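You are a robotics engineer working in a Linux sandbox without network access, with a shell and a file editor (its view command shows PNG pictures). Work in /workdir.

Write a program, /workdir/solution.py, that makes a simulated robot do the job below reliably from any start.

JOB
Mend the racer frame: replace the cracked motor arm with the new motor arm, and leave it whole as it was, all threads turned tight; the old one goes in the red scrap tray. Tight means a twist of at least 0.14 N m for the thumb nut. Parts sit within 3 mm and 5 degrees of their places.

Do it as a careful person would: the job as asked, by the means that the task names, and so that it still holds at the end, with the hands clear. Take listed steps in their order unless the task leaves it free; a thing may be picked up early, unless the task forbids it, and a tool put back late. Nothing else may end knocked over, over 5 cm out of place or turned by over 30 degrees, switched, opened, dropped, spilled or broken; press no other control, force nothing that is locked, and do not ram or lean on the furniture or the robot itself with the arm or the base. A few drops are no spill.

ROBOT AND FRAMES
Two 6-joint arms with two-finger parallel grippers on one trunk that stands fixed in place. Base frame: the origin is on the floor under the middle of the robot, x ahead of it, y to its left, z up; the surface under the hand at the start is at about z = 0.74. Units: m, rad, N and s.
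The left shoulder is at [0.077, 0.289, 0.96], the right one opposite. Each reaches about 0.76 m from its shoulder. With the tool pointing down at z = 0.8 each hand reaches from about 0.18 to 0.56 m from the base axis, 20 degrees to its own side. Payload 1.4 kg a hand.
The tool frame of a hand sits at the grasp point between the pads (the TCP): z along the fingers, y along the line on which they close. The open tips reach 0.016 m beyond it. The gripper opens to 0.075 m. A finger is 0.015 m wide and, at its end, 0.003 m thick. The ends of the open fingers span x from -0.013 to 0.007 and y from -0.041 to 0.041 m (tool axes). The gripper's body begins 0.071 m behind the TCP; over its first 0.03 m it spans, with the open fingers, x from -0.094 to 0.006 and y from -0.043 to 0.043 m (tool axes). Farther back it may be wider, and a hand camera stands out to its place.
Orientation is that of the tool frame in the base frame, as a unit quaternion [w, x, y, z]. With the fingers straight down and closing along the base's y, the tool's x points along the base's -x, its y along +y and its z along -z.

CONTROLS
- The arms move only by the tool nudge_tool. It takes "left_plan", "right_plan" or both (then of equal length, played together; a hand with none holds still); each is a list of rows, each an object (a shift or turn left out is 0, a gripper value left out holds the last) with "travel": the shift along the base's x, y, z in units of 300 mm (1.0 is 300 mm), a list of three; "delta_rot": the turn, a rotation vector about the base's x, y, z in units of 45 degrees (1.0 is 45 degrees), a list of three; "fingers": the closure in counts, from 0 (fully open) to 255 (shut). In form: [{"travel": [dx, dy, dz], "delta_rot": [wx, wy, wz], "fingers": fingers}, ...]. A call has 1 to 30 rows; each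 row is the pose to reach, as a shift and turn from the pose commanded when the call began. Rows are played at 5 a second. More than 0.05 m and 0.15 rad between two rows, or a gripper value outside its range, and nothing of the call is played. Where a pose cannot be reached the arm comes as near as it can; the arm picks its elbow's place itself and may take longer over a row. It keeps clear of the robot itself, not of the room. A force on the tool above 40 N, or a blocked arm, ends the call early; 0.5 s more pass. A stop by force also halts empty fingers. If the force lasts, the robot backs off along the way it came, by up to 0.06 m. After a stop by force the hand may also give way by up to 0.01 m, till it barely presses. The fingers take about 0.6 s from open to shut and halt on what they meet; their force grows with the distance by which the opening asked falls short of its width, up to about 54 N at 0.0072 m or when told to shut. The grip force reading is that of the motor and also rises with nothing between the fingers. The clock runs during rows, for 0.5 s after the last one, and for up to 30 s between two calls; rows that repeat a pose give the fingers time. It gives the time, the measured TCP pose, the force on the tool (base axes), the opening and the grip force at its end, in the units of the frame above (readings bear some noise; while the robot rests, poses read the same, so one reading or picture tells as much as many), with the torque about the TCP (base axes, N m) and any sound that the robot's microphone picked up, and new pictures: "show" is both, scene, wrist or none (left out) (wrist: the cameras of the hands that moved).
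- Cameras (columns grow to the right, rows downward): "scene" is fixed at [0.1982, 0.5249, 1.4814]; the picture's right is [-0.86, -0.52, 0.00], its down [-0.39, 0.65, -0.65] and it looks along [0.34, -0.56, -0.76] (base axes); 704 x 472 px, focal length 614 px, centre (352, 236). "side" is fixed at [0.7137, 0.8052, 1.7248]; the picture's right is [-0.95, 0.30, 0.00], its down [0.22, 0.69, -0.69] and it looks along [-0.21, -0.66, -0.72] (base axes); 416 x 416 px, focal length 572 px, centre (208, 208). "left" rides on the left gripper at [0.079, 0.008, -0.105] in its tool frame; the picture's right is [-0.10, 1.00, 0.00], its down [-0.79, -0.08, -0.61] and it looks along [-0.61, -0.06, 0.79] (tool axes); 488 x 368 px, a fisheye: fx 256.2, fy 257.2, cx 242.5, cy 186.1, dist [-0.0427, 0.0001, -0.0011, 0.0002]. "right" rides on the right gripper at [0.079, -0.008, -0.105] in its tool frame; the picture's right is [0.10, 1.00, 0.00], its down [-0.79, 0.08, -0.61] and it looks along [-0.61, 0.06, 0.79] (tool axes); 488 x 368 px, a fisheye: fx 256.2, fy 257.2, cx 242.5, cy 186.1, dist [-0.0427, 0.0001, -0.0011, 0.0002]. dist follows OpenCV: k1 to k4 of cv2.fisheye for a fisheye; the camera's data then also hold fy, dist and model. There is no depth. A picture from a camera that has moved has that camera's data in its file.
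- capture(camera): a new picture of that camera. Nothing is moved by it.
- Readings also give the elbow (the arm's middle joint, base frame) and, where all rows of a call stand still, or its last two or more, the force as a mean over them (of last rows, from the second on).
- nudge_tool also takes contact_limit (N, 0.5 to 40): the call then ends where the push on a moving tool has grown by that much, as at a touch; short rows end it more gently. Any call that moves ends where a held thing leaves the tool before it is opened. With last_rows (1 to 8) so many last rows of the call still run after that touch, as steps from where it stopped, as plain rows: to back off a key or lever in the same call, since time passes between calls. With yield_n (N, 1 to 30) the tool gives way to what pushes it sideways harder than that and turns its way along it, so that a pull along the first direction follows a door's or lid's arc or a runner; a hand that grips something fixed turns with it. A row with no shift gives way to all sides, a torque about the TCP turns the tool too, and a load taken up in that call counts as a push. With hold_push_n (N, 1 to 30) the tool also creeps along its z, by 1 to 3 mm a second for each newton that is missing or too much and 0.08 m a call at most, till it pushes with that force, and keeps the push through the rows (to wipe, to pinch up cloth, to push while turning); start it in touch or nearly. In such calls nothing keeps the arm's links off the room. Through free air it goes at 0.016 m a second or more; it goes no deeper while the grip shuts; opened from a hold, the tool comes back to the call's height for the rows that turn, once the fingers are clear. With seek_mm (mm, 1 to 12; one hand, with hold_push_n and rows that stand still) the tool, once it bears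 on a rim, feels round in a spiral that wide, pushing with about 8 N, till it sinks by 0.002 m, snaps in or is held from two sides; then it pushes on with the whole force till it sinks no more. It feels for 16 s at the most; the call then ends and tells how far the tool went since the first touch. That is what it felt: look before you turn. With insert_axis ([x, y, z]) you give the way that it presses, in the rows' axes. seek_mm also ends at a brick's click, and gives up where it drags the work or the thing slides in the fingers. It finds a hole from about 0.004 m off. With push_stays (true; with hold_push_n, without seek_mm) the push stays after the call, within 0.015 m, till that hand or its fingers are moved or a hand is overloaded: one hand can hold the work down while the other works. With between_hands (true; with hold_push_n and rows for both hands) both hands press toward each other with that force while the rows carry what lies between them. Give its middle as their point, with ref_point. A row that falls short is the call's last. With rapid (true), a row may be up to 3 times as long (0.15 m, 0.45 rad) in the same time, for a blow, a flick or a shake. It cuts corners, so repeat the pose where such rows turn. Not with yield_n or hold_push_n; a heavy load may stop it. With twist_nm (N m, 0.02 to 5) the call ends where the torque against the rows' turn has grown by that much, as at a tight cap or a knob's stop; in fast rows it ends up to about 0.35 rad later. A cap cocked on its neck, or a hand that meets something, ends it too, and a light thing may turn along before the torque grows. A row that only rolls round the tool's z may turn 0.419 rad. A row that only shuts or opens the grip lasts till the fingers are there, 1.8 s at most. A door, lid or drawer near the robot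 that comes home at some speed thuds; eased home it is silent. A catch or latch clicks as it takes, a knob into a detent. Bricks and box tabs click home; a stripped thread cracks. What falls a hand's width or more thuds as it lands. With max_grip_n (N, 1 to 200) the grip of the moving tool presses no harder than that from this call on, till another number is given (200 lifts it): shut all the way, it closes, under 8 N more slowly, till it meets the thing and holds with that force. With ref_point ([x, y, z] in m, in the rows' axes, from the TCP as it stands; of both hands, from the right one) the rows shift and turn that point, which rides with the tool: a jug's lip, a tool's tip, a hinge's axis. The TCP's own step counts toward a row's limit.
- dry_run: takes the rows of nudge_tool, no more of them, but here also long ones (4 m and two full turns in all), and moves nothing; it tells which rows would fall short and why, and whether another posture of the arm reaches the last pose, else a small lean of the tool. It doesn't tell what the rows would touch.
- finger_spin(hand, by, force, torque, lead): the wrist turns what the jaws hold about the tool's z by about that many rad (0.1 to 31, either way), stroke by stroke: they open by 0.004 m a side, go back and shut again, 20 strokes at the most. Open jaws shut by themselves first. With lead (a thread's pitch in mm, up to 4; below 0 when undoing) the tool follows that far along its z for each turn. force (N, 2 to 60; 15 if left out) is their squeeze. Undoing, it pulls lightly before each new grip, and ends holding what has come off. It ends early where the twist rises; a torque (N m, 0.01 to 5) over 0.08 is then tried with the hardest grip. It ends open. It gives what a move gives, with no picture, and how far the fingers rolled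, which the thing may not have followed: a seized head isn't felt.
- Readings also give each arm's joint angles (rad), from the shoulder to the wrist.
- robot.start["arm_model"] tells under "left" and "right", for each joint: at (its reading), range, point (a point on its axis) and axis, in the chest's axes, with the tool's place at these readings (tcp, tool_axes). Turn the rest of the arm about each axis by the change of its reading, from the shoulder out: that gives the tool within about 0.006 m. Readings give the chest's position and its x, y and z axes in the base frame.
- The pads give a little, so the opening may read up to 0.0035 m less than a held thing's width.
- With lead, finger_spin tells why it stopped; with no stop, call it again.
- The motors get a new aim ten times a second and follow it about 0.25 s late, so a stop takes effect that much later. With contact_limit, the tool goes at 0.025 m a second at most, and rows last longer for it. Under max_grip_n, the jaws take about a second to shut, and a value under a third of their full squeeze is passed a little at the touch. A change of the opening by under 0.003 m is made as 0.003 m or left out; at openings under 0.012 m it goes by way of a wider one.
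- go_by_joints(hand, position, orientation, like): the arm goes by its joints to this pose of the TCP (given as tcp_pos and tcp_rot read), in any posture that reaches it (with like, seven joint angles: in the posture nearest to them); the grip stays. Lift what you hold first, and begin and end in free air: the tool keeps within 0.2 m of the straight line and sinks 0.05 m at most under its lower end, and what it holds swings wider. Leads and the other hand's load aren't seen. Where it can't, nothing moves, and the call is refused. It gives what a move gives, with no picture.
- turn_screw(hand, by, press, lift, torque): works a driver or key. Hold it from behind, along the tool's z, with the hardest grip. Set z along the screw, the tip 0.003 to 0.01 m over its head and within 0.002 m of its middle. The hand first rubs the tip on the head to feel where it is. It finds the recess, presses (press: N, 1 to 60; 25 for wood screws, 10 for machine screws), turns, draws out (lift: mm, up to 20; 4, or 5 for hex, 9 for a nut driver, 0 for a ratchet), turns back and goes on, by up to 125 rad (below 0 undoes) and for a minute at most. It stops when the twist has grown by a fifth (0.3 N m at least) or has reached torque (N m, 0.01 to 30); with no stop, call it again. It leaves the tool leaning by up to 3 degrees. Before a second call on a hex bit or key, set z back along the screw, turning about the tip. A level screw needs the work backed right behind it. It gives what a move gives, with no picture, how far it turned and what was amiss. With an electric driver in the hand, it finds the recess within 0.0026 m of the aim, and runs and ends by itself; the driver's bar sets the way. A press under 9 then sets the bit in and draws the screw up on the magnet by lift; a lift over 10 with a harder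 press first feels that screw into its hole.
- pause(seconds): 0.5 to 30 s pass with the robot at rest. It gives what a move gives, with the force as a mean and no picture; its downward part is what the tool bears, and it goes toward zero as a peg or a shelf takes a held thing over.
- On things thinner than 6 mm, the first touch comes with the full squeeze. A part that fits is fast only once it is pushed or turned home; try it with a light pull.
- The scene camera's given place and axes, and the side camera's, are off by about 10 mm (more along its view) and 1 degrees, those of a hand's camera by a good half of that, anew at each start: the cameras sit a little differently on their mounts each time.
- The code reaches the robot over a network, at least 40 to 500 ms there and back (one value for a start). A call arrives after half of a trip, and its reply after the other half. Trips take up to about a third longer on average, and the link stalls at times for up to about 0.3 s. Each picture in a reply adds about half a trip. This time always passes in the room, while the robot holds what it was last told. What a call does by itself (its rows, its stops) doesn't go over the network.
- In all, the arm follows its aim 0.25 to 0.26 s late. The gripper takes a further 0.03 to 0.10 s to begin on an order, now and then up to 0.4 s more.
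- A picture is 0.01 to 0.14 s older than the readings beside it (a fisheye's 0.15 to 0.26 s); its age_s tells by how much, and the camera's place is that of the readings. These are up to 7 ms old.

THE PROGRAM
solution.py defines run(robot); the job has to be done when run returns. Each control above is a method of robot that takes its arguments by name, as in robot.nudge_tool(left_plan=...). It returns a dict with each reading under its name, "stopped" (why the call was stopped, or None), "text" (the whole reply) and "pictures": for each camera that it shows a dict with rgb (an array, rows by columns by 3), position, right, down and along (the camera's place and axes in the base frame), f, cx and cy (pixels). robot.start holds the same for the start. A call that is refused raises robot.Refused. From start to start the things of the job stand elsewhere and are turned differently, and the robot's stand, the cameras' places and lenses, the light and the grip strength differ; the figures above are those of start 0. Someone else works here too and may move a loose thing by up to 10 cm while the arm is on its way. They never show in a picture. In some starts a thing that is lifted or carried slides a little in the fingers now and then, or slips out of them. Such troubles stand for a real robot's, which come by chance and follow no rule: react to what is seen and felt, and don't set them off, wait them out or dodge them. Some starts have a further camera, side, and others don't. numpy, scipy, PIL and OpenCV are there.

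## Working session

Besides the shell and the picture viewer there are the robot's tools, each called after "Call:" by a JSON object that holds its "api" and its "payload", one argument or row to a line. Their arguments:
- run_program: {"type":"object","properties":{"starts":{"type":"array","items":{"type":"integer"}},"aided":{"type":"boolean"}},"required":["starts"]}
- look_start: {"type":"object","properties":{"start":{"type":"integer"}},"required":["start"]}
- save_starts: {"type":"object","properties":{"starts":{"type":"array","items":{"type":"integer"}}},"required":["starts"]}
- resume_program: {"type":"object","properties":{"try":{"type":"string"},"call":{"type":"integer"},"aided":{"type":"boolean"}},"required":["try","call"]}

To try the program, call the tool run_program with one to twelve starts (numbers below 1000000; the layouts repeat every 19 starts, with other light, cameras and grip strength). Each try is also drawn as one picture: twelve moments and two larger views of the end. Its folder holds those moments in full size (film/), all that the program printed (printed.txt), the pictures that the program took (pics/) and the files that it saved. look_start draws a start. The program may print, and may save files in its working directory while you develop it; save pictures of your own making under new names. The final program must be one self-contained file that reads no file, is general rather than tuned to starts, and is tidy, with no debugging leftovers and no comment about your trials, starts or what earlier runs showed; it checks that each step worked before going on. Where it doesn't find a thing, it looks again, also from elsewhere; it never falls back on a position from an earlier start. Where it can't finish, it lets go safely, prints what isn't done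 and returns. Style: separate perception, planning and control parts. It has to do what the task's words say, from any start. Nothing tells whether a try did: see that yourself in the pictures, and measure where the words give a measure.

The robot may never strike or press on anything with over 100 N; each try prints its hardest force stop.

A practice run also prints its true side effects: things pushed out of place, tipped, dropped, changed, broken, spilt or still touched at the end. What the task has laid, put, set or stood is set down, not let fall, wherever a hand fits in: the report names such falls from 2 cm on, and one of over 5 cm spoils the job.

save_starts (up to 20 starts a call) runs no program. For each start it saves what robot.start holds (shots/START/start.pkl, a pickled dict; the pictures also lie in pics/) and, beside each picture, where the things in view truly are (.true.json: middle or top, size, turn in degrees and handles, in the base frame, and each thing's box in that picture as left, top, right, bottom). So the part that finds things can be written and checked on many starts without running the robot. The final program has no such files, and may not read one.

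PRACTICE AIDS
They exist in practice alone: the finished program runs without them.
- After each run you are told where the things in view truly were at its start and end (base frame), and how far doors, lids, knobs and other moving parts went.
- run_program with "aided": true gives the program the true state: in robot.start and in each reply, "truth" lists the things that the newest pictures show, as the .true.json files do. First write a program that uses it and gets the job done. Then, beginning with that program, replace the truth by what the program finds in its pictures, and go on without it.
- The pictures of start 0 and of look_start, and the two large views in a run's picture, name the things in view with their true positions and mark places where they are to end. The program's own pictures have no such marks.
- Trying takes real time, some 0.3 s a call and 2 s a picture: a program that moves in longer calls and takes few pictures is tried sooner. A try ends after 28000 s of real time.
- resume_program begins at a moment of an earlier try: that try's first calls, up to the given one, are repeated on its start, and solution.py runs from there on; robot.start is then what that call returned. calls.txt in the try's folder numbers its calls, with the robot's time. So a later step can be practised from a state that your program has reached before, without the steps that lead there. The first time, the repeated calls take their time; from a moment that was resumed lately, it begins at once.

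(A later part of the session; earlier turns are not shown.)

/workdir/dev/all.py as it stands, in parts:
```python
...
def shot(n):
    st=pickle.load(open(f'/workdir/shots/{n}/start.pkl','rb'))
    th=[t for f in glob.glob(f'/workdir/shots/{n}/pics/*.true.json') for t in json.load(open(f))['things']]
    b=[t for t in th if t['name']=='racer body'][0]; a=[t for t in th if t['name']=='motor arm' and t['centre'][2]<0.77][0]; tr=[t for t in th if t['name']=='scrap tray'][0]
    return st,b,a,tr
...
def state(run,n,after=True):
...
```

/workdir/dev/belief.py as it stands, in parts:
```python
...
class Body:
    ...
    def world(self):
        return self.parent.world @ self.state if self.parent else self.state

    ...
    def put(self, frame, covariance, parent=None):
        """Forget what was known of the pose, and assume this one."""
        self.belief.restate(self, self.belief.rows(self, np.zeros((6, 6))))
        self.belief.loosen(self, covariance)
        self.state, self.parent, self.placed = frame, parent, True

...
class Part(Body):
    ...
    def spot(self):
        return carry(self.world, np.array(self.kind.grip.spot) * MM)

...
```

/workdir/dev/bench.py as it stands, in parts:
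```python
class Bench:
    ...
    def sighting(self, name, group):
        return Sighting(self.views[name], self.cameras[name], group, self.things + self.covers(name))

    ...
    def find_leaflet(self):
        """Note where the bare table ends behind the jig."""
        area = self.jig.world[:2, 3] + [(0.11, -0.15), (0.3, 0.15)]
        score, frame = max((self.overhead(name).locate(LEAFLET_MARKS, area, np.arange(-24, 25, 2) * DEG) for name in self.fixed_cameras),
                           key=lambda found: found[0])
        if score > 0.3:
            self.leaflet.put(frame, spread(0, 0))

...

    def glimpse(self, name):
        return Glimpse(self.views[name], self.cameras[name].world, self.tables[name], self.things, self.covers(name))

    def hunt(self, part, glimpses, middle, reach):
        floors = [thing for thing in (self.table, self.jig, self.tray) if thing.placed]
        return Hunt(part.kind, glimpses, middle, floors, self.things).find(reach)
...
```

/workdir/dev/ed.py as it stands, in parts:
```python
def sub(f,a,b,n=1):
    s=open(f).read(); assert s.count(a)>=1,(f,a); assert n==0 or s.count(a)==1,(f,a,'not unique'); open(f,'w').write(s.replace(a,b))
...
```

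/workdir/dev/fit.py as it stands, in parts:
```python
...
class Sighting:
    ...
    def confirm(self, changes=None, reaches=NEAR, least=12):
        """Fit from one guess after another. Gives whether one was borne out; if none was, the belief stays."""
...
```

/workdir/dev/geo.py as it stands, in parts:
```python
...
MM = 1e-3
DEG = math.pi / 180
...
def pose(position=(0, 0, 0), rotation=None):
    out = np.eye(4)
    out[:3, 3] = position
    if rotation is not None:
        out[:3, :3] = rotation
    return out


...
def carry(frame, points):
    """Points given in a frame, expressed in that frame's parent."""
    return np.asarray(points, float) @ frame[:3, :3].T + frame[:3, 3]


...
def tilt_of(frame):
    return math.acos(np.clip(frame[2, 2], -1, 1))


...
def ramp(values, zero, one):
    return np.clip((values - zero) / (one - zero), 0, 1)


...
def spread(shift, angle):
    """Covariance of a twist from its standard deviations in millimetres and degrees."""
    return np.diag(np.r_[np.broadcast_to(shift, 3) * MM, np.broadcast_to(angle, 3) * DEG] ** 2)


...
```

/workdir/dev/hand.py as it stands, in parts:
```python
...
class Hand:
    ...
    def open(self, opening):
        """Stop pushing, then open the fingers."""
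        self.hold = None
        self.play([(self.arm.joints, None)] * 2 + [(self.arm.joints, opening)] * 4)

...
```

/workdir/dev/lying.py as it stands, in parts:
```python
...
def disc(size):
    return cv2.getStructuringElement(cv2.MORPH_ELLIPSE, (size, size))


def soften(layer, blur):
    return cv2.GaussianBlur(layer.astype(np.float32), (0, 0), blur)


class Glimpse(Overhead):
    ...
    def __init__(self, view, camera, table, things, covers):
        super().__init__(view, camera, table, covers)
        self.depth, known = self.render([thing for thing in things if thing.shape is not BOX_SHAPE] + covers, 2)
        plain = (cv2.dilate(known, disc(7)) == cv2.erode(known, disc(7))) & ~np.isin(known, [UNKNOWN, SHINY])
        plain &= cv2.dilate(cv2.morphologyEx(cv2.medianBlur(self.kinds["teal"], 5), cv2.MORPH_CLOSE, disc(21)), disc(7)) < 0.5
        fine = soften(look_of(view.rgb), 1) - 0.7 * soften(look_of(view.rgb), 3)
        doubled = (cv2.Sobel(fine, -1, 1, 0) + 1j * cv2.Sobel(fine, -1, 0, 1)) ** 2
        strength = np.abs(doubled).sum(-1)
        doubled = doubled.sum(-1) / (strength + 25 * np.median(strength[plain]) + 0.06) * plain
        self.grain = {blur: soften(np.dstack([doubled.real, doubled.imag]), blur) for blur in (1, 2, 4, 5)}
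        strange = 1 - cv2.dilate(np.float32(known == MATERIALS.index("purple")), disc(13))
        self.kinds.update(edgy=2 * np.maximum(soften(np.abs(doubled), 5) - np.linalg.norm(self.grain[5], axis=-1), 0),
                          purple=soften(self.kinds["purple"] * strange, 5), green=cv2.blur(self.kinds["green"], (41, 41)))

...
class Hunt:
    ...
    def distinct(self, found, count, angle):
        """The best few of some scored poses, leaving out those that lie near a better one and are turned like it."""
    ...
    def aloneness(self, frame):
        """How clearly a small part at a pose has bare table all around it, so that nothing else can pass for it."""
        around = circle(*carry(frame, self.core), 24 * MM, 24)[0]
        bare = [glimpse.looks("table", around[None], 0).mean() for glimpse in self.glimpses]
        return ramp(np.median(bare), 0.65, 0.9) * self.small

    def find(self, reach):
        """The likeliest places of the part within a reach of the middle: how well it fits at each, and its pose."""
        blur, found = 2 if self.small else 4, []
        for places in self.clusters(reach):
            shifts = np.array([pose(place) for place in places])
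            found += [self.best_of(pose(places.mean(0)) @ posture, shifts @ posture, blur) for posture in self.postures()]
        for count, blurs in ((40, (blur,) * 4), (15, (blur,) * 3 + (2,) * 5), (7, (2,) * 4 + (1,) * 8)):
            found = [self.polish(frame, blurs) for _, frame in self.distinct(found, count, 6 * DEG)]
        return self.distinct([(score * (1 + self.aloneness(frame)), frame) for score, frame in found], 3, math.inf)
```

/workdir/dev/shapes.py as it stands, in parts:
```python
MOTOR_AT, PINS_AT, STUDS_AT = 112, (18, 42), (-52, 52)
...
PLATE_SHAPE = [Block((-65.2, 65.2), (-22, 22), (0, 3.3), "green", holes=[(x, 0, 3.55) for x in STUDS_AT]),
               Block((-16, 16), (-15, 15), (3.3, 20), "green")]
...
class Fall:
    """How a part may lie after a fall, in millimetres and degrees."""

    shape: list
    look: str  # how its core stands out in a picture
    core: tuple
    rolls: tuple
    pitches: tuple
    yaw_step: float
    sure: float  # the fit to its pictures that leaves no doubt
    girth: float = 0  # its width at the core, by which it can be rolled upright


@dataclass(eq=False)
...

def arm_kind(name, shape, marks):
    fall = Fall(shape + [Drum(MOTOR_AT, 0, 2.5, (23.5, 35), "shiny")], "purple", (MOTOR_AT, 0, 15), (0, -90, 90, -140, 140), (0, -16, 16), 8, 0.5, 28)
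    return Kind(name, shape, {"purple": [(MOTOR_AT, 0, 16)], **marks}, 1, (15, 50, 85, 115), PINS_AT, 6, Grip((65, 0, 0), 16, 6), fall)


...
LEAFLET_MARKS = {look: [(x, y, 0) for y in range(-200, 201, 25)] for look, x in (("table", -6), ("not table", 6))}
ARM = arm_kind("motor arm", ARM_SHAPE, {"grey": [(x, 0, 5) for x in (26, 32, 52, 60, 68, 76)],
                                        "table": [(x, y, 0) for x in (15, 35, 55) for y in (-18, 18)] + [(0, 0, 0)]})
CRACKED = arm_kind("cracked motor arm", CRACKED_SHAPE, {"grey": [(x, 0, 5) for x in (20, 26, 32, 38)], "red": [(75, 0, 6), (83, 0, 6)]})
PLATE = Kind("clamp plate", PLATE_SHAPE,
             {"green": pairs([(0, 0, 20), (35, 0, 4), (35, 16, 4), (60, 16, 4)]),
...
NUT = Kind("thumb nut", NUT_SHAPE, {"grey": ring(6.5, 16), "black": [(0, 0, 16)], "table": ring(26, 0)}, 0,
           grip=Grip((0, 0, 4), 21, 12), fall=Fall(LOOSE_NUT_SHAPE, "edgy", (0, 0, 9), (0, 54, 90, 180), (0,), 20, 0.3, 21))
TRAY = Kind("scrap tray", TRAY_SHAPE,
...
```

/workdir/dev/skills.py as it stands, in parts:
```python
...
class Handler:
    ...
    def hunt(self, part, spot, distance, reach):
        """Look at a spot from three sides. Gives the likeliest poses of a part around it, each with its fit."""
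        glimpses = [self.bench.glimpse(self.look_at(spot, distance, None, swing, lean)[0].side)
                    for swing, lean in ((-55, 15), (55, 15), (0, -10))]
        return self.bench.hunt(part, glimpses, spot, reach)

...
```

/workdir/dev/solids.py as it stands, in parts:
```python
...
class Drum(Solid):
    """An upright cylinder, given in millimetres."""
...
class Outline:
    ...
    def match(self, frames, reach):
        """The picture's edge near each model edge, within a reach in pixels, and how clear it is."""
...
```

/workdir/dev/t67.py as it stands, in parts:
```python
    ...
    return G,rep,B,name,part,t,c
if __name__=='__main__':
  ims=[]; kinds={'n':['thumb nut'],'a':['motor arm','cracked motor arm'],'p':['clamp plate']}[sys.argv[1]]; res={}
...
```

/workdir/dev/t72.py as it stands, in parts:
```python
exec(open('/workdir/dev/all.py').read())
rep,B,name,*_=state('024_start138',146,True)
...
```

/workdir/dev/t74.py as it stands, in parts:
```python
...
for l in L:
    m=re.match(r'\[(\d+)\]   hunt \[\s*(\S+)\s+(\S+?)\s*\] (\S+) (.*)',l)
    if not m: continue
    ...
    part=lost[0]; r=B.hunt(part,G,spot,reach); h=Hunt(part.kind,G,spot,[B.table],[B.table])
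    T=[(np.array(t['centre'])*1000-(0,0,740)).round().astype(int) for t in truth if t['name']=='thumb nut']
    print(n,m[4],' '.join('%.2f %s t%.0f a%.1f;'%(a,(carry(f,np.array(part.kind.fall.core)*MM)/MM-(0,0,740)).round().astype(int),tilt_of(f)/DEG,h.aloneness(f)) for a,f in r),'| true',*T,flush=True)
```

View /workdir/v/a.png

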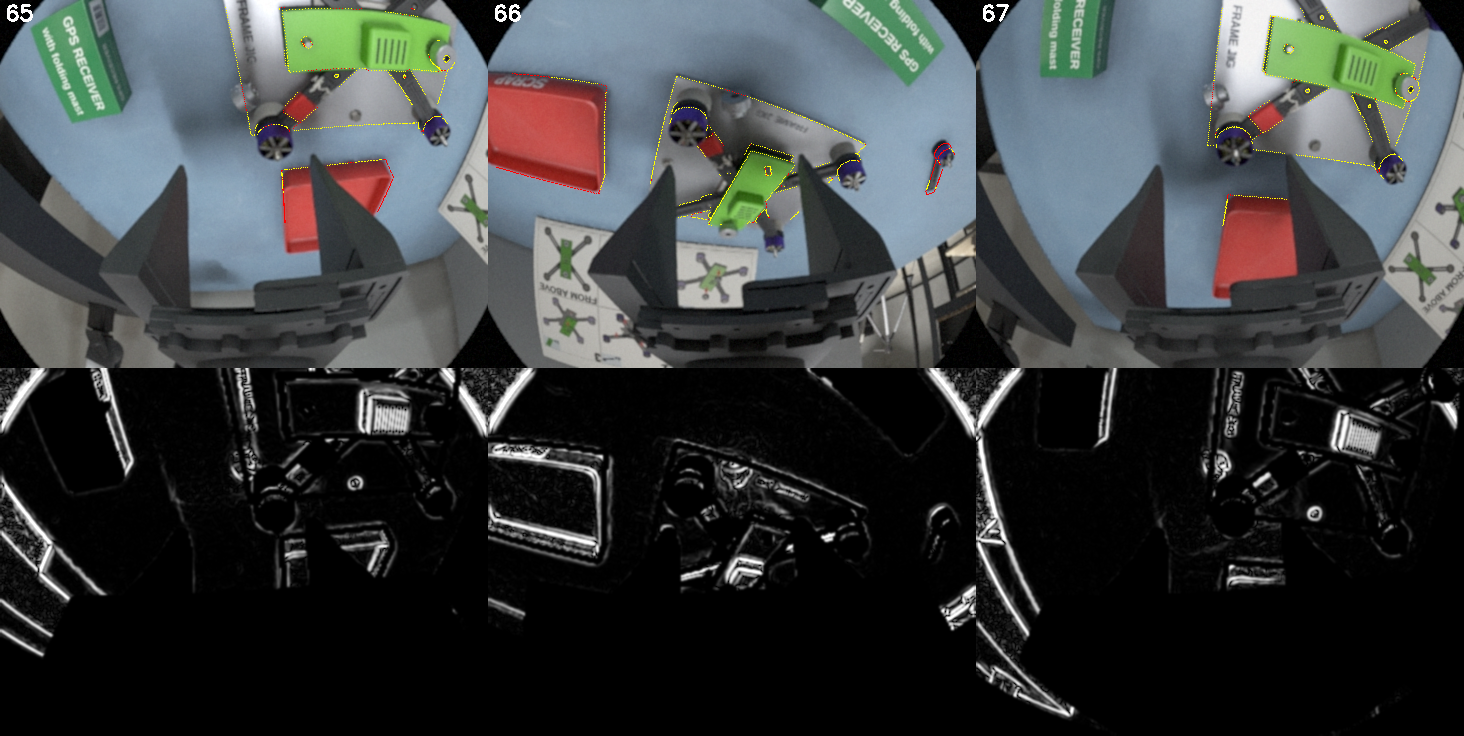

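View /workdir/v/b.png

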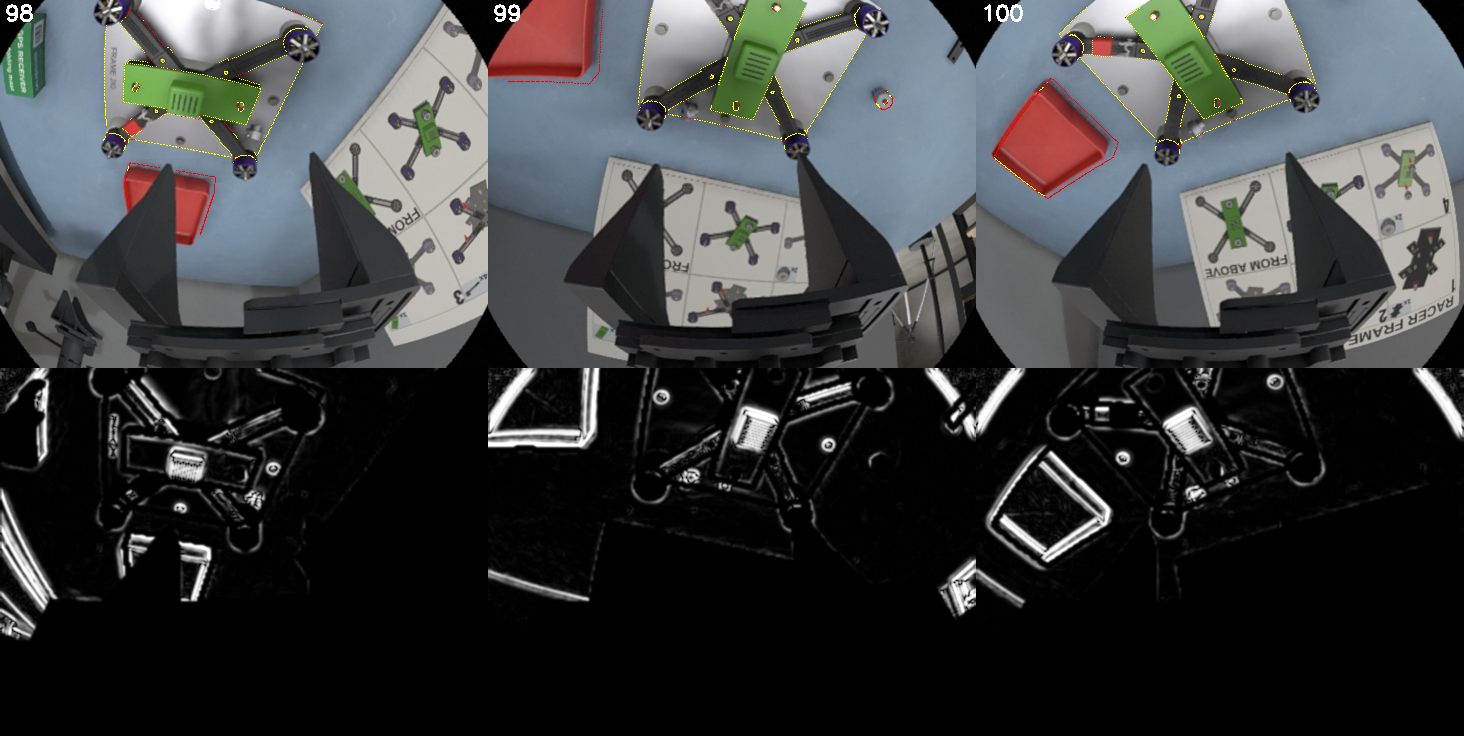

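View /workdir/v/c.png

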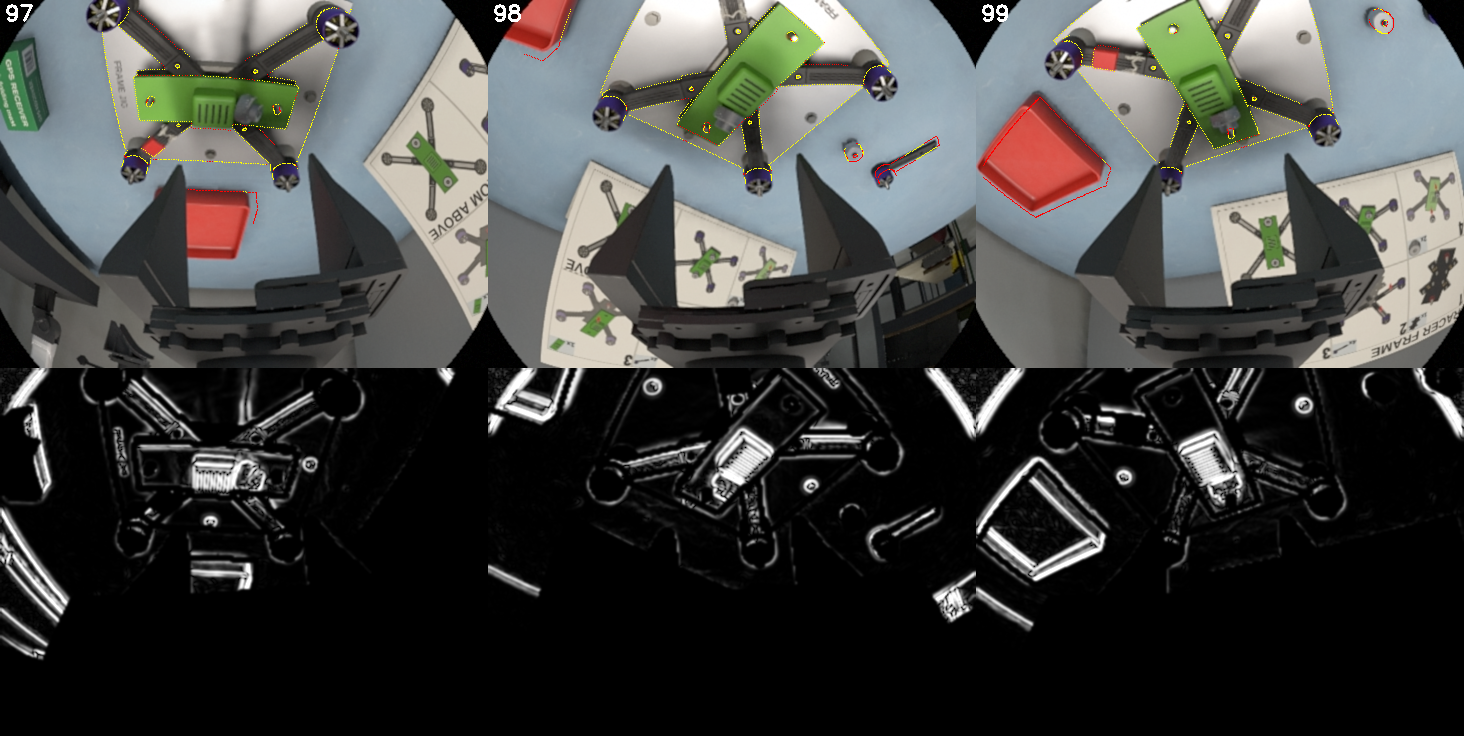

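```bash
cd /workdir/runs; for d in 0*_start*; do if [ -f $d/dbg.txt ]; then c=$(grep -c "   hunt " $d/dbg.txt); if [ $c -gt 0 ]; then echo -n "$d:$c "; fi; fi; done; echo; df -h /workdir | tail -1; cat ../dev/solids.py | sed -n 1,110p
```

```text
024_start138:14 024_start139:43 024_start140:12 024_start141:47 024_start142:56 024_start143:8 025_start144:93 025_start145:52 025_start146:6 025_start147:96 025_start148:112 025_start149:4 025_start150:6 025_start151:4 025_start152:4 025_start153:60 025_start154:6 025_start155:7 
/dev/vda        252G   20G   62G  25% /
# Typical look of each material: log brightness, log blue over red, log green over the other two.
LOOKS = {"table": (4.85, 0.29, 0.0), "metal": (5.0, 0.0, 0.0), "dark": (3.9, 0.0, 0.0), "black": (3.2, 0.0, 0.0),
         "green": (4.5, -0.55, 0.8), "purple": (4.15, 0.65, -0.7), "red": (4.65, -1.2, -0.6), "shiny": (4.6, 0.0, 0.0)}
MATERIALS = list(LOOKS) + ["unknown"]
SHINY, UNKNOWN = MATERIALS.index("shiny"), MATERIALS.index("unknown")
LOOK_TABLE = np.array(list(LOOKS.values()))
LOOK_SPREAD = np.array([0.45, 0.12, 0.12])
EDGE_STEP = 2 * MM


def look_of(rgb):
    """Brightness and two hue measures, on log scales so that shade and colour cast become offsets."""
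    red, green, blue = np.moveaxis(np.log(rgb + 8.0), -1, 0)
    return np.stack([np.log(rgb.mean(-1) + 8.0), blue - red, green - (red + blue) / 2], -1)


def circle(x, y, z, radius, count=None):
    """Points and tangents around a level circle."""
    count = count or max(12, round(2 * math.pi * radius / EDGE_STEP * 1.5))
    angles = np.arange(count) * 2 * math.pi / count
    spokes = np.column_stack([np.cos(angles), np.sin(angles), np.zeros(count)])
    return (x, y, z) + spokes * radius, np.cross((0, 0, 1), spokes)


class Solid:
    """A convex piece of a model, perhaps with upright holes, and sample points along its sharp edges."""

    def __init__(self, corners, material, lines=(), holes=()):
        self.corners = corners = np.asarray(corners, float)
        self.planes = np.unique(ConvexHull(corners).equations.round(9), axis=0)
        self.middle = (corners.min(0) + corners.max(0)) / 2
        self.radius = np.linalg.norm(corners - self.middle, axis=1).max()
        self.material, self.holes = MATERIALS.index(material), np.array(holes).reshape(-1, 3) * MM
        edges = [(np.empty((0, 3)), np.empty((0, 3)))]
        for start, end in lines:
            count = max(1, round(np.linalg.norm(end - start) / EDGE_STEP))
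            edges.append((start + ((np.arange(count) + 0.5) / count)[:, None] * (end - start),
                          np.tile(unit(end - start), (count, 1))))
        edges += [circle(x, y, z, radius) for x, y, radius in self.holes for z in (corners[:, 2].min(), corners[:, 2].max())]
        self.points, self.tangents = map(np.vstack, zip(*edges))

    def edges(self, eye):
        return self.points, self.tangents

    def holds(self, points, depth):
        """Whether one of some points lies so deep inside the solid."""
        near = points[np.linalg.norm(points - self.middle, axis=1) < self.radius]
        return (near @ self.planes[:, :3].T + self.planes[:, 3] < -depth).all(1).any()

    def hits(self, eye, rays):
        """Which rays from the eye meet the solid, and how far they run before they do."""
        offset = self.middle - eye
        along = rays @ offset
        near = np.flatnonzero((offset @ offset - along ** 2 < self.radius ** 2) & (along > -self.radius))
        if not len(near):
            return near, near
        rays = rays[near]
        slope = rays @ self.planes[:, :3].T + 1e-12
        crossing = -(self.planes[:, :3] @ eye + self.planes[:, 3]) / slope
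        enter = np.where(slope < 0, crossing, -np.inf).max(1)
        leave = np.where(slope > 0, crossing, np.inf).min(1)
        for x, y, radius in self.holes:
            spot = eye[:2] + enter[:, None] * rays[:, :2] - (x, y)
            room = np.maximum(radius ** 2 - (spot ** 2).sum(1), 0)
            speed, drift = (rays[:, :2] ** 2).sum(1) + 1e-12, (spot * rays[:, :2]).sum(1)
            enter = enter + (room > 0) * (np.sqrt(drift ** 2 + speed * room) - drift) / speed
        met = (enter < leave) & (enter > 0)
        return near[met], enter[met]


class Block(Solid):
    """An upright box, given by its spans in millimetres and a turn about z."""

    def __init__(self, xs, ys, zs, material, yaw=0.0, holes=()):
        ring = [(xs[0], ys[0]), (xs[1], ys[0]), (xs[1], ys[1]), (xs[0], ys[1])]
        low, high = (np.array([(x, y, z) for x, y in ring]) * MM @ turn((0, 0, yaw)).T for z in zs)
        lines = [(rim[i - 1], rim[i]) for rim in (low, high) for i in range(4)] + list(zip(low, high))
        super().__init__(np.vstack([low, high]), material, () if material in ("unknown", "table") else lines, holes)


class Drum(Solid):
    """An upright cylinder, given in millimetres."""

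    def __init__(self, x, y, radius, zs, material):
        self.axis, self.rim, self.zs = np.array([x, y]) * MM, radius * MM, np.array(zs) * MM
        super().__init__(np.vstack([circle(*self.axis, z, self.rim * 1.006, 20)[0] for z in self.zs]), material)
        if self.material != UNKNOWN:
            self.points, self.tangents = map(np.vstack, zip(*[circle(*self.axis, z, self.rim) for z in self.zs]))

    def edges(self, eye):
        offset = eye[:2] - self.axis
        count = round((self.zs[1] - self.zs[0]) / EDGE_STEP * 1.5)
        if self.material == UNKNOWN or not count or np.linalg.norm(offset) < 1.5 * self.rim:
            return self.points, self.tangents
        half = math.acos(self.rim / np.linalg.norm(offset))
        heights = self.zs[0] + (np.arange(count) + 0.5) / count * (self.zs[1] - self.zs[0])
        sides = [(self.axis[0] + self.rim * math.cos(angle), self.axis[1] + self.rim * math.sin(angle), z)
                 for angle in math.atan2(offset[1], offset[0]) + np.array([-half, half]) for z in heights]
        return np.vstack([self.points, sides]), np.vstack([self.tangents, np.tile((0, 0, 1), (2 * count, 1))])


def first_hits(shapes, frames, rays):
    """Depth and material of what each camera ray meets first, for shapes at poses in the camera's frame."""
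    depth, material = np.full(len(rays), np.inf), np.full(len(rays), UNKNOWN)
    for shape, frame in zip(shapes, frames):
        eye, local = inverse(frame)[:3, 3], rays @ frame[:3, :3]
        for solid in shape:
            which, reach = solid.hits(eye, local)
            nearer = reach < depth[which]
            depth[which[nearer]], material[which[nearer]] = reach[nearer], solid.material
```

```bash
cd /workdir/dev; cat > t75.py <<'EOF'
# offline benchmark of logged hunts: t75.py tag [filter]
exec(open('/workdir/dev/all.py').read())
import re, multiprocessing as mp
CENTRES={'motor arm':(69.5,0,17.5),'cracked motor arm':(69.5,0,17.5),'clamp plate':(0,0,10),'thumb nut':(0,0,8)}
def jobs():
    out=[]
    for d in sorted(glob.glob('/workdir/runs/02[4-9]_start*')+glob.glob('/workdir/runs/03?_start*')):
        if not os.path.exists(d+'/dbg.txt'): continue
        k=0
        for l in open(d+'/dbg.txt'):
            if 'DROPPED' in l or 'slipped' in l and 'SETBACK' in l: k=0 if 'DROPPED' in l else k
            m=re.match(r'\[(\d+)\]   hunt \[\s*(\S+)\s+(\S+?)\s*\] (\S+) (.*)',l)
            if m:
                k+=1
                if k<=22: out.append((os.path.basename(d),int(m[1]),float(m[2]),float(m[3]),float(m[4])))
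    return out
_lf={}
def load(job):
    run,n,x,y,dist=job; G=[]; TT=[]
    for k in (n-2,n-1,n):
        while not os.path.exists(f'/workdir/runs/{run}/snaps/%04d.pkl'%k): k-=1
        rep,B,name,t,_,truth=state(run,k,True)
        if run not in _lf: B.leaflet.placed=False; B.find_leaflet(); _lf[run]=B.leaflet.world.copy()
        B.leaflet.put(_lf[run],spread(0,0)); G.append(B.glimpse(name)); TT+=truth or []
    lost=[p for p in B.parts if not p.placed and p is not B.box]
    return B,G,lost[0] if lost else None,TT
def work(job):
    cv2.setNumThreads(0)
    run,n,x,y,dist=job; spot=np.array([x,y,750])*MM; reach=0.11 if dist>0.25 else 0.025
    B,G,part,TT=load(job)
    if part is None or (len(sys.argv)>2 and sys.argv[2] not in part.kind.name+' '+run): return
    t0=time.process_time(); r=B.hunt(part,G,spot,reach); dt=time.process_time()-t0
    cen=lambda k,f: carry(f,np.array(CENTRES[k.name])*MM)
    T=[t for t in TT if t['name']==part.kind.name and not any(np.linalg.norm(cen(p.kind,p.world)-t['centre'])<0.025 for p in B.parts if p is not part and p.placed and p.kind is part.kind and (p.parent or np.linalg.norm(cen(p.kind,p.world)-t['centre'])<0.025))]
    T=T[-1] if T else None
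    res=[]
    for a,f in r:
        e=np.inf if T is None else np.linalg.norm(cen(part.kind,f)-T['centre'])/MM
        res.append((round(float(a),2),(carry(f,np.array(part.kind.fall.core)*MM)/MM-(0,0,740)).round().astype(int).tolist(),round(tilt_of(f)/DEG),round(e,1)))
    inside=T is not None and np.abs(np.array(T['centre'][:2])-spot[:2]).max()<reach+(0.045 if 'arm' in part.kind.name else 0)
    return dict(job=job,kind=part.kind.name,res=res,inside=bool(inside),true=T and ((np.array(T['centre'])*1000-(0,0,740)).round().astype(int).tolist(),T.get('tilt',0)),dt=dt)
if __name__=='__main__':
    with mp.Pool(2) as p: R=[r for r in p.imap(work,jobs(),chunksize=4) if r]
    pickle.dump(R,open(f'/workdir/v/bench_{sys.argv[1]}.pkl','wb'))
EOF
cat > t76.py <<'EOF'
import pickle,sys,collections,numpy as np
tags=sys.argv[1:]; RS=[{r['job']:r for r in pickle.load(open(f'/workdir/v/bench_{t}.pkl','rb'))} for t in tags]
G=collections.OrderedDict()
for j,r in RS[-1].items():
    key=(j[0][-3:],r['kind'][:5]); G.setdefault(key,[]).append(j)
for key,js in G.items():
    tr=next((RS[-1][j]['true'] for j in js if RS[-1][j]['true']),None); print(key,len(js),tr)
    for t,R in zip(tags,RS):
        rs=[R[j] for j in js if j in R]; s=''
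        for wide in (1,0):
            sel=[r for r in rs if (r['job'][4]>0.25)==wide]
            tt=[next(('%.2f/%.0f/t%d'%(a,e,ti) for a,_,ti,e in r['res'] if e<11),'-') for r in sel if r['inside']]
            ff=sorted([(a,c) for r in sel for a,c,ti,e in r['res'] if e>=11],reverse=True)[:1]
            s+=' | %s %s false %s'%('W' if wide else 'C',' '.join(tt[:4]),ff and ff[0])
        print('    ',t,s)
EOF
export OMP_NUM_THREADS=1 OPENBLAS_NUM_THREADS=1; time timeout 570 python3 -c "
import sys; sys.argv=['x','a']
exec(open('t75.py').read().split('if __name__')[0])
J=jobs(); print(len(J)); 
for j in J[:3]: print(work(j))
"
```

```text
261
{'job': ('024_start138', 68, 492.0, 266.0, 0.28), 'kind': 'motor arm', 'res': [(0.75, [539, 294, 15], 5, np.float64(0.4)), (0.38, [537, 280, 28], 64, np.float64(16.0))], 'inside': True, 'true': ([497, 287, 17], 0), 'dt': 15.197141477000002}
{'job': ('024_start138', 71, 539.0, 294.0, 0.2), 'kind': 'motor arm', 'res': [(0.8, [539, 294, 15], 3, np.float64(1.0))], 'inside': True, 'true': ([497, 287, 17], 0), 'dt': 14.498200685}
{'job': ('024_start138', 79, 526.0, 302.0, 0.28), 'kind': 'thumb nut', 'res': [(0.38, [522, 314, 7], 2, np.float64(2.7))], 'inside': True, 'true': ([521, 312, 8], 0), 'dt': 6.5806079680000025}
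real	0m39.765s
user	0m39.116s
sys	0m0.323s
```

```bash
cd /workdir/dev; export OMP_NUM_THREADS=1 OPENBLAS_NUM_THREADS=1; (nohup python3 t75.py base > ../v/base.log 2>&1 &); sleep 5; mkdir -p old11; cp geo.py cam.py kin.py solids.py shapes.py belief.py fit.py find.py lying.py arm.py bench.py plan.py hand.py skills.py job.py old11/; python3 t70.py 025_start147 139 140 141;  cp ../v/s.png ../v/a.png; python3 t70.py 025_start144 82 83 84; cp ../v/s.png ../v/b.png
```

```text
(no output)
```

View /workdir/v/a.png

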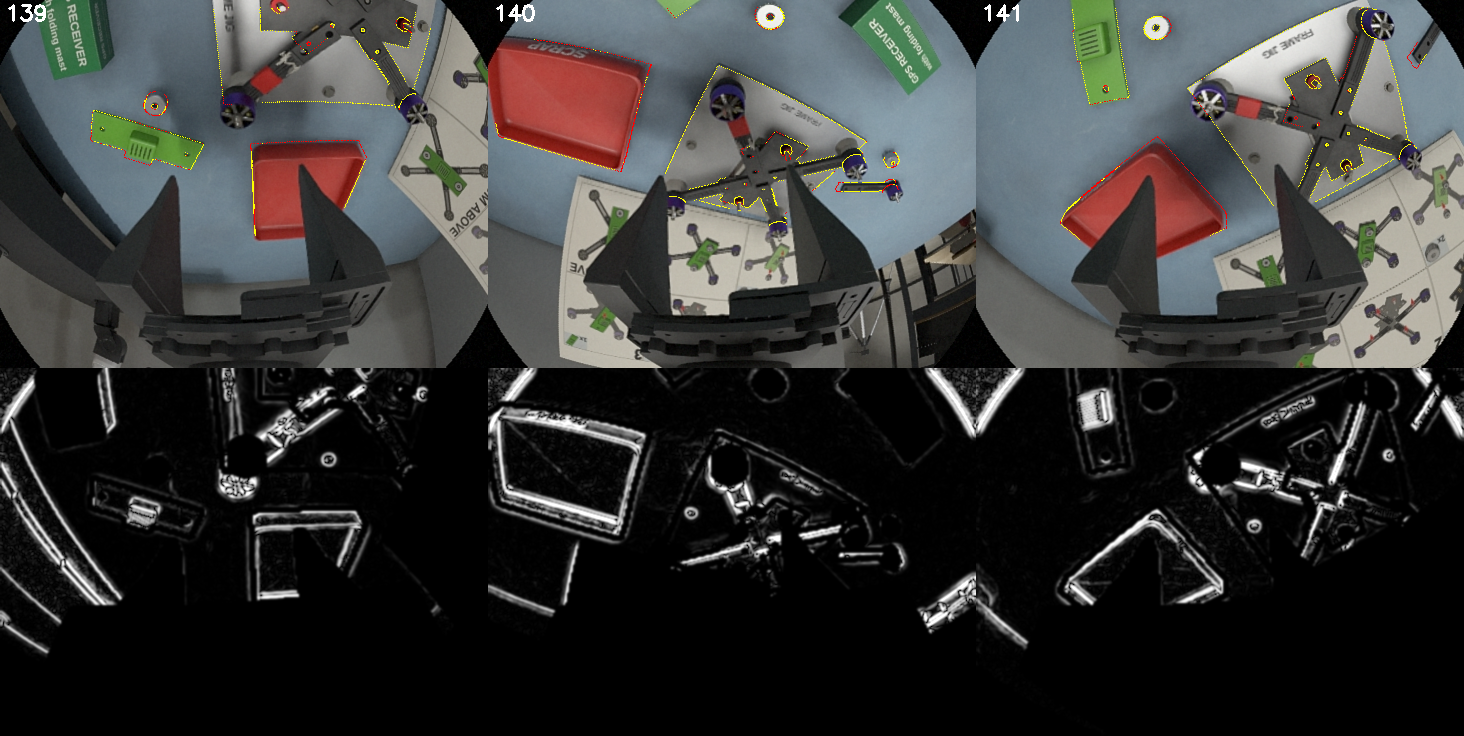

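View /workdir/v/b.png

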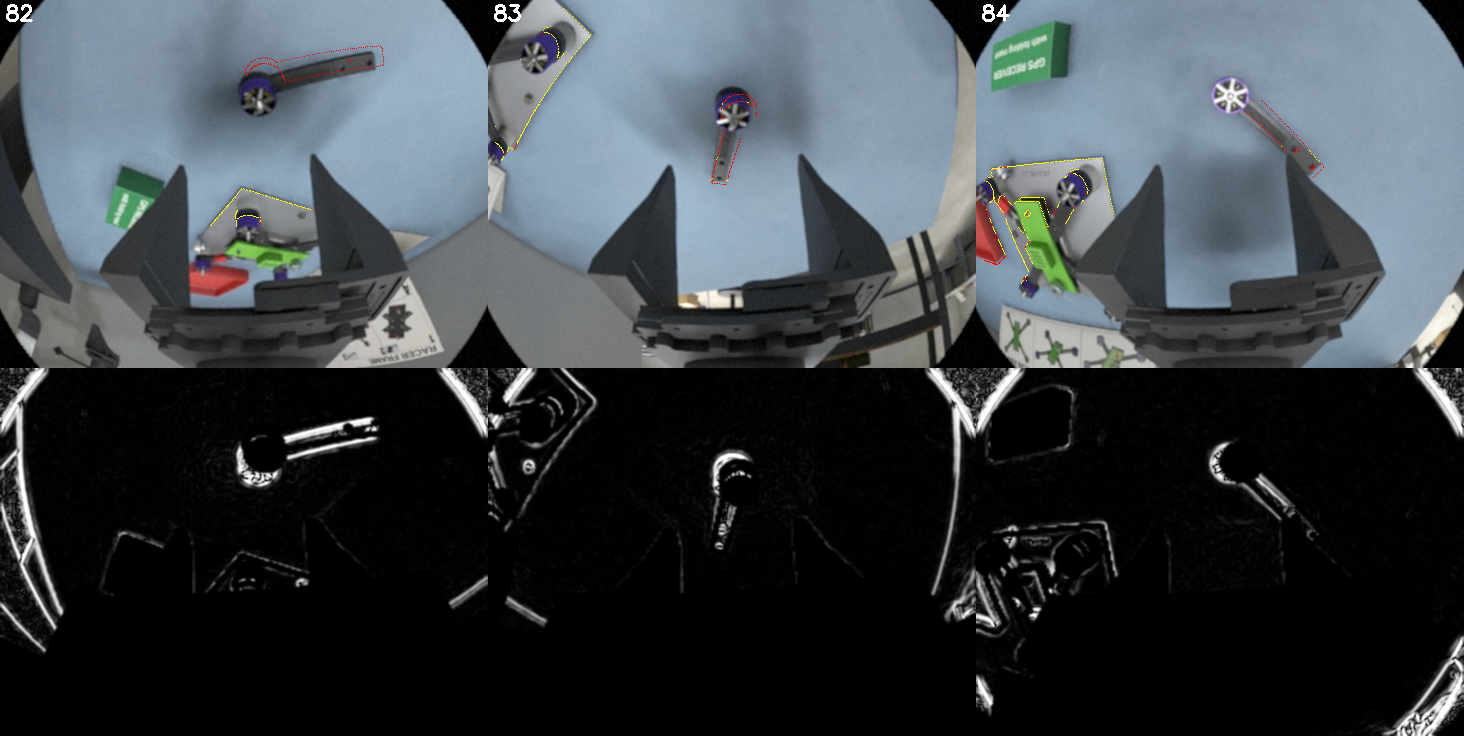

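```bash
cd /workdir/dev; cat ed.py; python3 - <<'EOF'
from ed import *
sub('bench.py','''    def glimpse(self, name):
''','''    def glimpse(self, name):
        for part in self.parts:
            if part.placed and not part.parent and part is not self.box:
                self.sighting(name, [part]).confirm()
''')
sub('lying.py','''        fine = soften(''','''        painted = self.kinds["red"] + self.kinds["green"] * any(thing.shape is PLATE_SHAPE for thing in things)
        plain &= cv2.erode(cv2.morphologyEx(painted, cv2.MORPH_CLOSE, disc(5)), disc(5)) < 0.5
        fine = soften(''')
sub('lying.py','''    def find(self, reach):''','''    def true_colours(self, frame):
        """How well the glimpses bear out the looks that the part has at a pose."""
        looks = [np.mean([glimpse.looks(look, carry(frame, np.array(spot) * MM)[None, None], 0.5) for glimpse in self.glimpses])
                 for look, spot in self.fall.telltales.items()]
        return ramp(np.array(looks), 0.15, 0.6).prod()

    def find(self, reach):''')
sub('lying.py','''        return self.distinct([(score * (1 + self.aloneness(frame)), frame) for score, frame in found], 3, math.inf)''',
'''        found = [(score * self.true_colours(frame) * (1 + self.aloneness(frame)), frame) for score, frame in found]
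        return self.distinct(found, 3, math.inf)''')
sub('shapes.py','''    girth: float = 0  # its width at the core, by which it can be rolled upright
''','''    girth: float = 0  # its width at the core, by which it can be rolled upright
    telltales: dict = field(default_factory=dict)  # for some looks, a spot of it that has them
''')
sub('shapes.py','''def arm_kind(name, shape, marks):
    fall = Fall(shape + [Drum(MOTOR_AT, 0, 2.5, (23.5, 35), "shiny")], "purple", (MOTOR_AT, 0, 15), (0, -90, 90, -140, 140), (0, -16, 16), 8, 0.5, 28)''',
'''def arm_kind(name, shape, tape, marks):
    fall = Fall(shape + [Drum(MOTOR_AT, 0, 2.5, (23.5, 35), "shiny")], "purple", (MOTOR_AT, 0, 15),
                (0, -90, 90, -140, 140), (0, -16, 16), 8, 0.5, 28, {tape: (79, 0, 3)})''')
sub('shapes.py','''ARM_SHAPE, {"grey"''','''ARM_SHAPE, "not red", {"grey"''')
sub('shapes.py','''CRACKED_SHAPE, {"grey"''','''CRACKED_SHAPE, "red", {"grey"''')
sub('shapes.py','''20, 0.3, 21))''','''20, 0.3, 21, {"not green": (0, 0, 9), "not red": (0, 0, 9)}))''')
EOF
cat geo.py | sed -n 1,117p; cat ../v/base.log
```

```text
def sub(f,a,b,n=1):
    s=open(f).read(); assert s.count(a)>=1,(f,a); assert n==0 or s.count(a)==1,(f,a,'not unique'); open(f,'w').write(s.replace(a,b))
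def redef(f,name,new,indent='    '):
    """replace a def (with decorators kept) by new text"""
    import re
    L=open(f).read().split('\n'); i=[k for k,l in enumerate(L) if l.startswith(indent+'def '+name+'(')]; assert len(i)==1,(f,name,i); i=i[0]; j=i+1
    while j<len(L) and (not L[j].strip() or L[j].startswith(indent+' ')): j+=1
    while not L[j-1].strip(): j-=1
    L[i:j]=new.strip('\n').split('\n') if new.strip() else []
    if not new.strip() and not L[i].strip(): del L[i]
    open(f,'w').write('\n'.join(L))
import copy
import itertools
import math
from dataclasses import dataclass, field
from functools import partial

import cv2
import numpy as np
from scipy.spatial import ConvexHull
from scipy.spatial.transform import Rotation

MM = 1e-3
DEG = math.pi / 180
TABLE_HEIGHT = 0.74


def turn(vector):
    """Rotation matrix of a rotation vector."""
    return cv2.Rodrigues(np.array(vector, float))[0]


def turn_of(matrix):
    """Rotation vector of a rotation matrix."""
    return Rotation.from_matrix(matrix).as_rotvec()


def pose(position=(0, 0, 0), rotation=None):
    out = np.eye(4)
    out[:3, 3] = position
    if rotation is not None:
        out[:3, :3] = rotation
    return out


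def flat_pose(x, y, z, yaw=0.0):
    return pose((x, y, z), turn((0, 0, yaw)))


def inverse(frame):
    return pose(-frame[:3, :3].T @ frame[:3, 3], frame[:3, :3].T)


def carry(frame, points):
    """Points given in a frame, expressed in that frame's parent."""
    return np.asarray(points, float) @ frame[:3, :3].T + frame[:3, 3]


def carry_all(frames, points):
    """Points carried by each of several frames, in the shape (points, frames, 3)."""
    frames = frames.astype(np.float32)
    return np.tensordot(np.float32(points), frames[:, :3, :3], (1, 2)) + frames[:, :3, 3]


def raised(frame, height):
    return pose((0, 0, height)) @ frame


def yaw_of(frame):
    return math.atan2(frame[1, 0], frame[0, 0])


def tilt_of(frame):
    return math.acos(np.clip(frame[2, 2], -1, 1))


def levelled(frame, height):
    return flat_pose(frame[0, 3], frame[1, 3], height, yaw_of(frame))


def wrap(angle):
    return (angle + math.pi) % (2 * math.pi) - math.pi


def unit(vectors):
    return vectors / (np.linalg.norm(vectors, axis=-1, keepdims=True) + 1e-12)


def ramp(values, zero, one):
    return np.clip((values - zero) / (one - zero), 0, 1)


def nudged(frame, twist, pivot):
    """A frame shifted by twist[:3] and turned by twist[3:] about a pivot, all in its parent's axes."""
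    rotation = turn(twist[3:])
    return pose(pivot + twist[:3] - rotation @ pivot, rotation) @ frame


def twist_between(old, new, pivot):
    """The twist for which nudged(old, twist, pivot) equals new."""
    change = new @ inverse(old)
    return np.r_[carry(change, pivot) - pivot, turn_of(change[:3, :3])]


def offsets(frame, goal, points):
    """How far some points of a frame lie from their goals: sideways at the worst, and upward on average."""
    gaps = carry(frame, points) - carry(goal, points)
    return np.linalg.norm(gaps[:, :2], axis=1).max(), gaps[:, 2].mean()


def adjoint(frame):
    """Matrix that expresses a twist about a frame's origin, in its axes, as one of its parent."""
    x, y, z = frame[:3, 3]
    out = np.zeros((6, 6))
    out[:3, :3] = out[3:, 3:] = frame[:3, :3]
    out[:3, 3:] = np.array([[0, -z, y], [z, 0, -x], [-y, x, 0]]) @ frame[:3, :3]
    return out


def spread(shift, angle):
    """Covariance of a twist from its standard deviations in millimetres and degrees."""
    return np.diag(np.r_[np.broadcast_to(shift, 3) * MM, np.broadcast_to(angle, 3) * DEG] ** 2)


def flat_spread(shift, angle):
    return spread((shift, shift, 0), (0, 0, angle))
```

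```bash
cd /workdir/dev; export OMP_NUM_THREADS=1 OPENBLAS_NUM_THREADS=1; cat > t77.py <<'EOF'
import sys; A=sys.argv[1:]; sys.argv=['x','a']
exec(open('/workdir/dev/t75.py').read().split('if __name__')[0])
J=jobs()
for a in A:
    s,n=a.split(':'); j=[j for j in J if j[0].endswith(s) and j[1]==int(n)][0]; r=work(j); print(a,j[4],[(a,c,t,float(e)) for a,c,t,e in r['res']],r['true'],'%.0fs'%r['dt'],flush=True)
EOF
python3 t77.py 144:50 144:67 144:84 145:100 148:240 148:243 153:96 153:99 147:141 147:190
```

```text
144:50 0.28 [(0.18, [433, 108, 12], 65, 56.7), (0.15, [537, 11, 12], 88, 109.9), (0.15, [446, 112, 18], 110, 61.2)] ([434, 52, 17], 94) 7s
144:67 0.2 [(0.19, [437, 50, 16], 92, 4.3)] ([434, 52, 17], 94) 4s
144:84 0.2 [(0.21, [417, 354, 12], 91, 302.1), (0.17, [404, 348, 14], 119, 296.9), (0.03, [402, 336, 9], 40, 286.1)] ([434, 52, 17], 94) 3s
145:100 0.28 [(0.23, [566, 60, 14], 58, 4.7), (0.18, [442, 147, 19], 110, 148.1), (0.18, [481, 21, 9], 179, 89.0)] ([561, 59, 16], 54) 7s
148:240 0.28 [(0.18, [423, 98, 19], 104, 52.9), (0.18, [462, 134, 34], 24, 16.6), (0.18, [480, 67, 9], 180, 80.5)] ([452, 133, 46], 125) 7s
148:243 0.2 [(0.27, [461, 139, 36], 135, 13.6)] ([452, 133, 46], 125) 4s
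153:96 0.28 [(0.18, [478, 62, 13], 92, 100.6), (0.16, [515, 148, 36], 128, 12.1), (0.16, [430, 199, 18], 82, 94.9)] ([508, 153, 46], 120) 7s
153:99 0.2 [(0.15, [508, 148, 34], 27, 13.8)] ([508, 153, 46], 120) 4s
147:141 0.2 [(0.39, [405, 114, 40], 4, 10.7), (0.0, [407, 139, 69], 106, 14.6)] ([425, 145, 44], 4) 19s
147:190 0.2 [(0.0, [439, 434, 21], 9, 252.4), (0.0, [432, 407, 13], 104, 225.9), (0.0, [444, 414, 33], 60, 240.3)] ([425, 145, 44], 4) 9s
```

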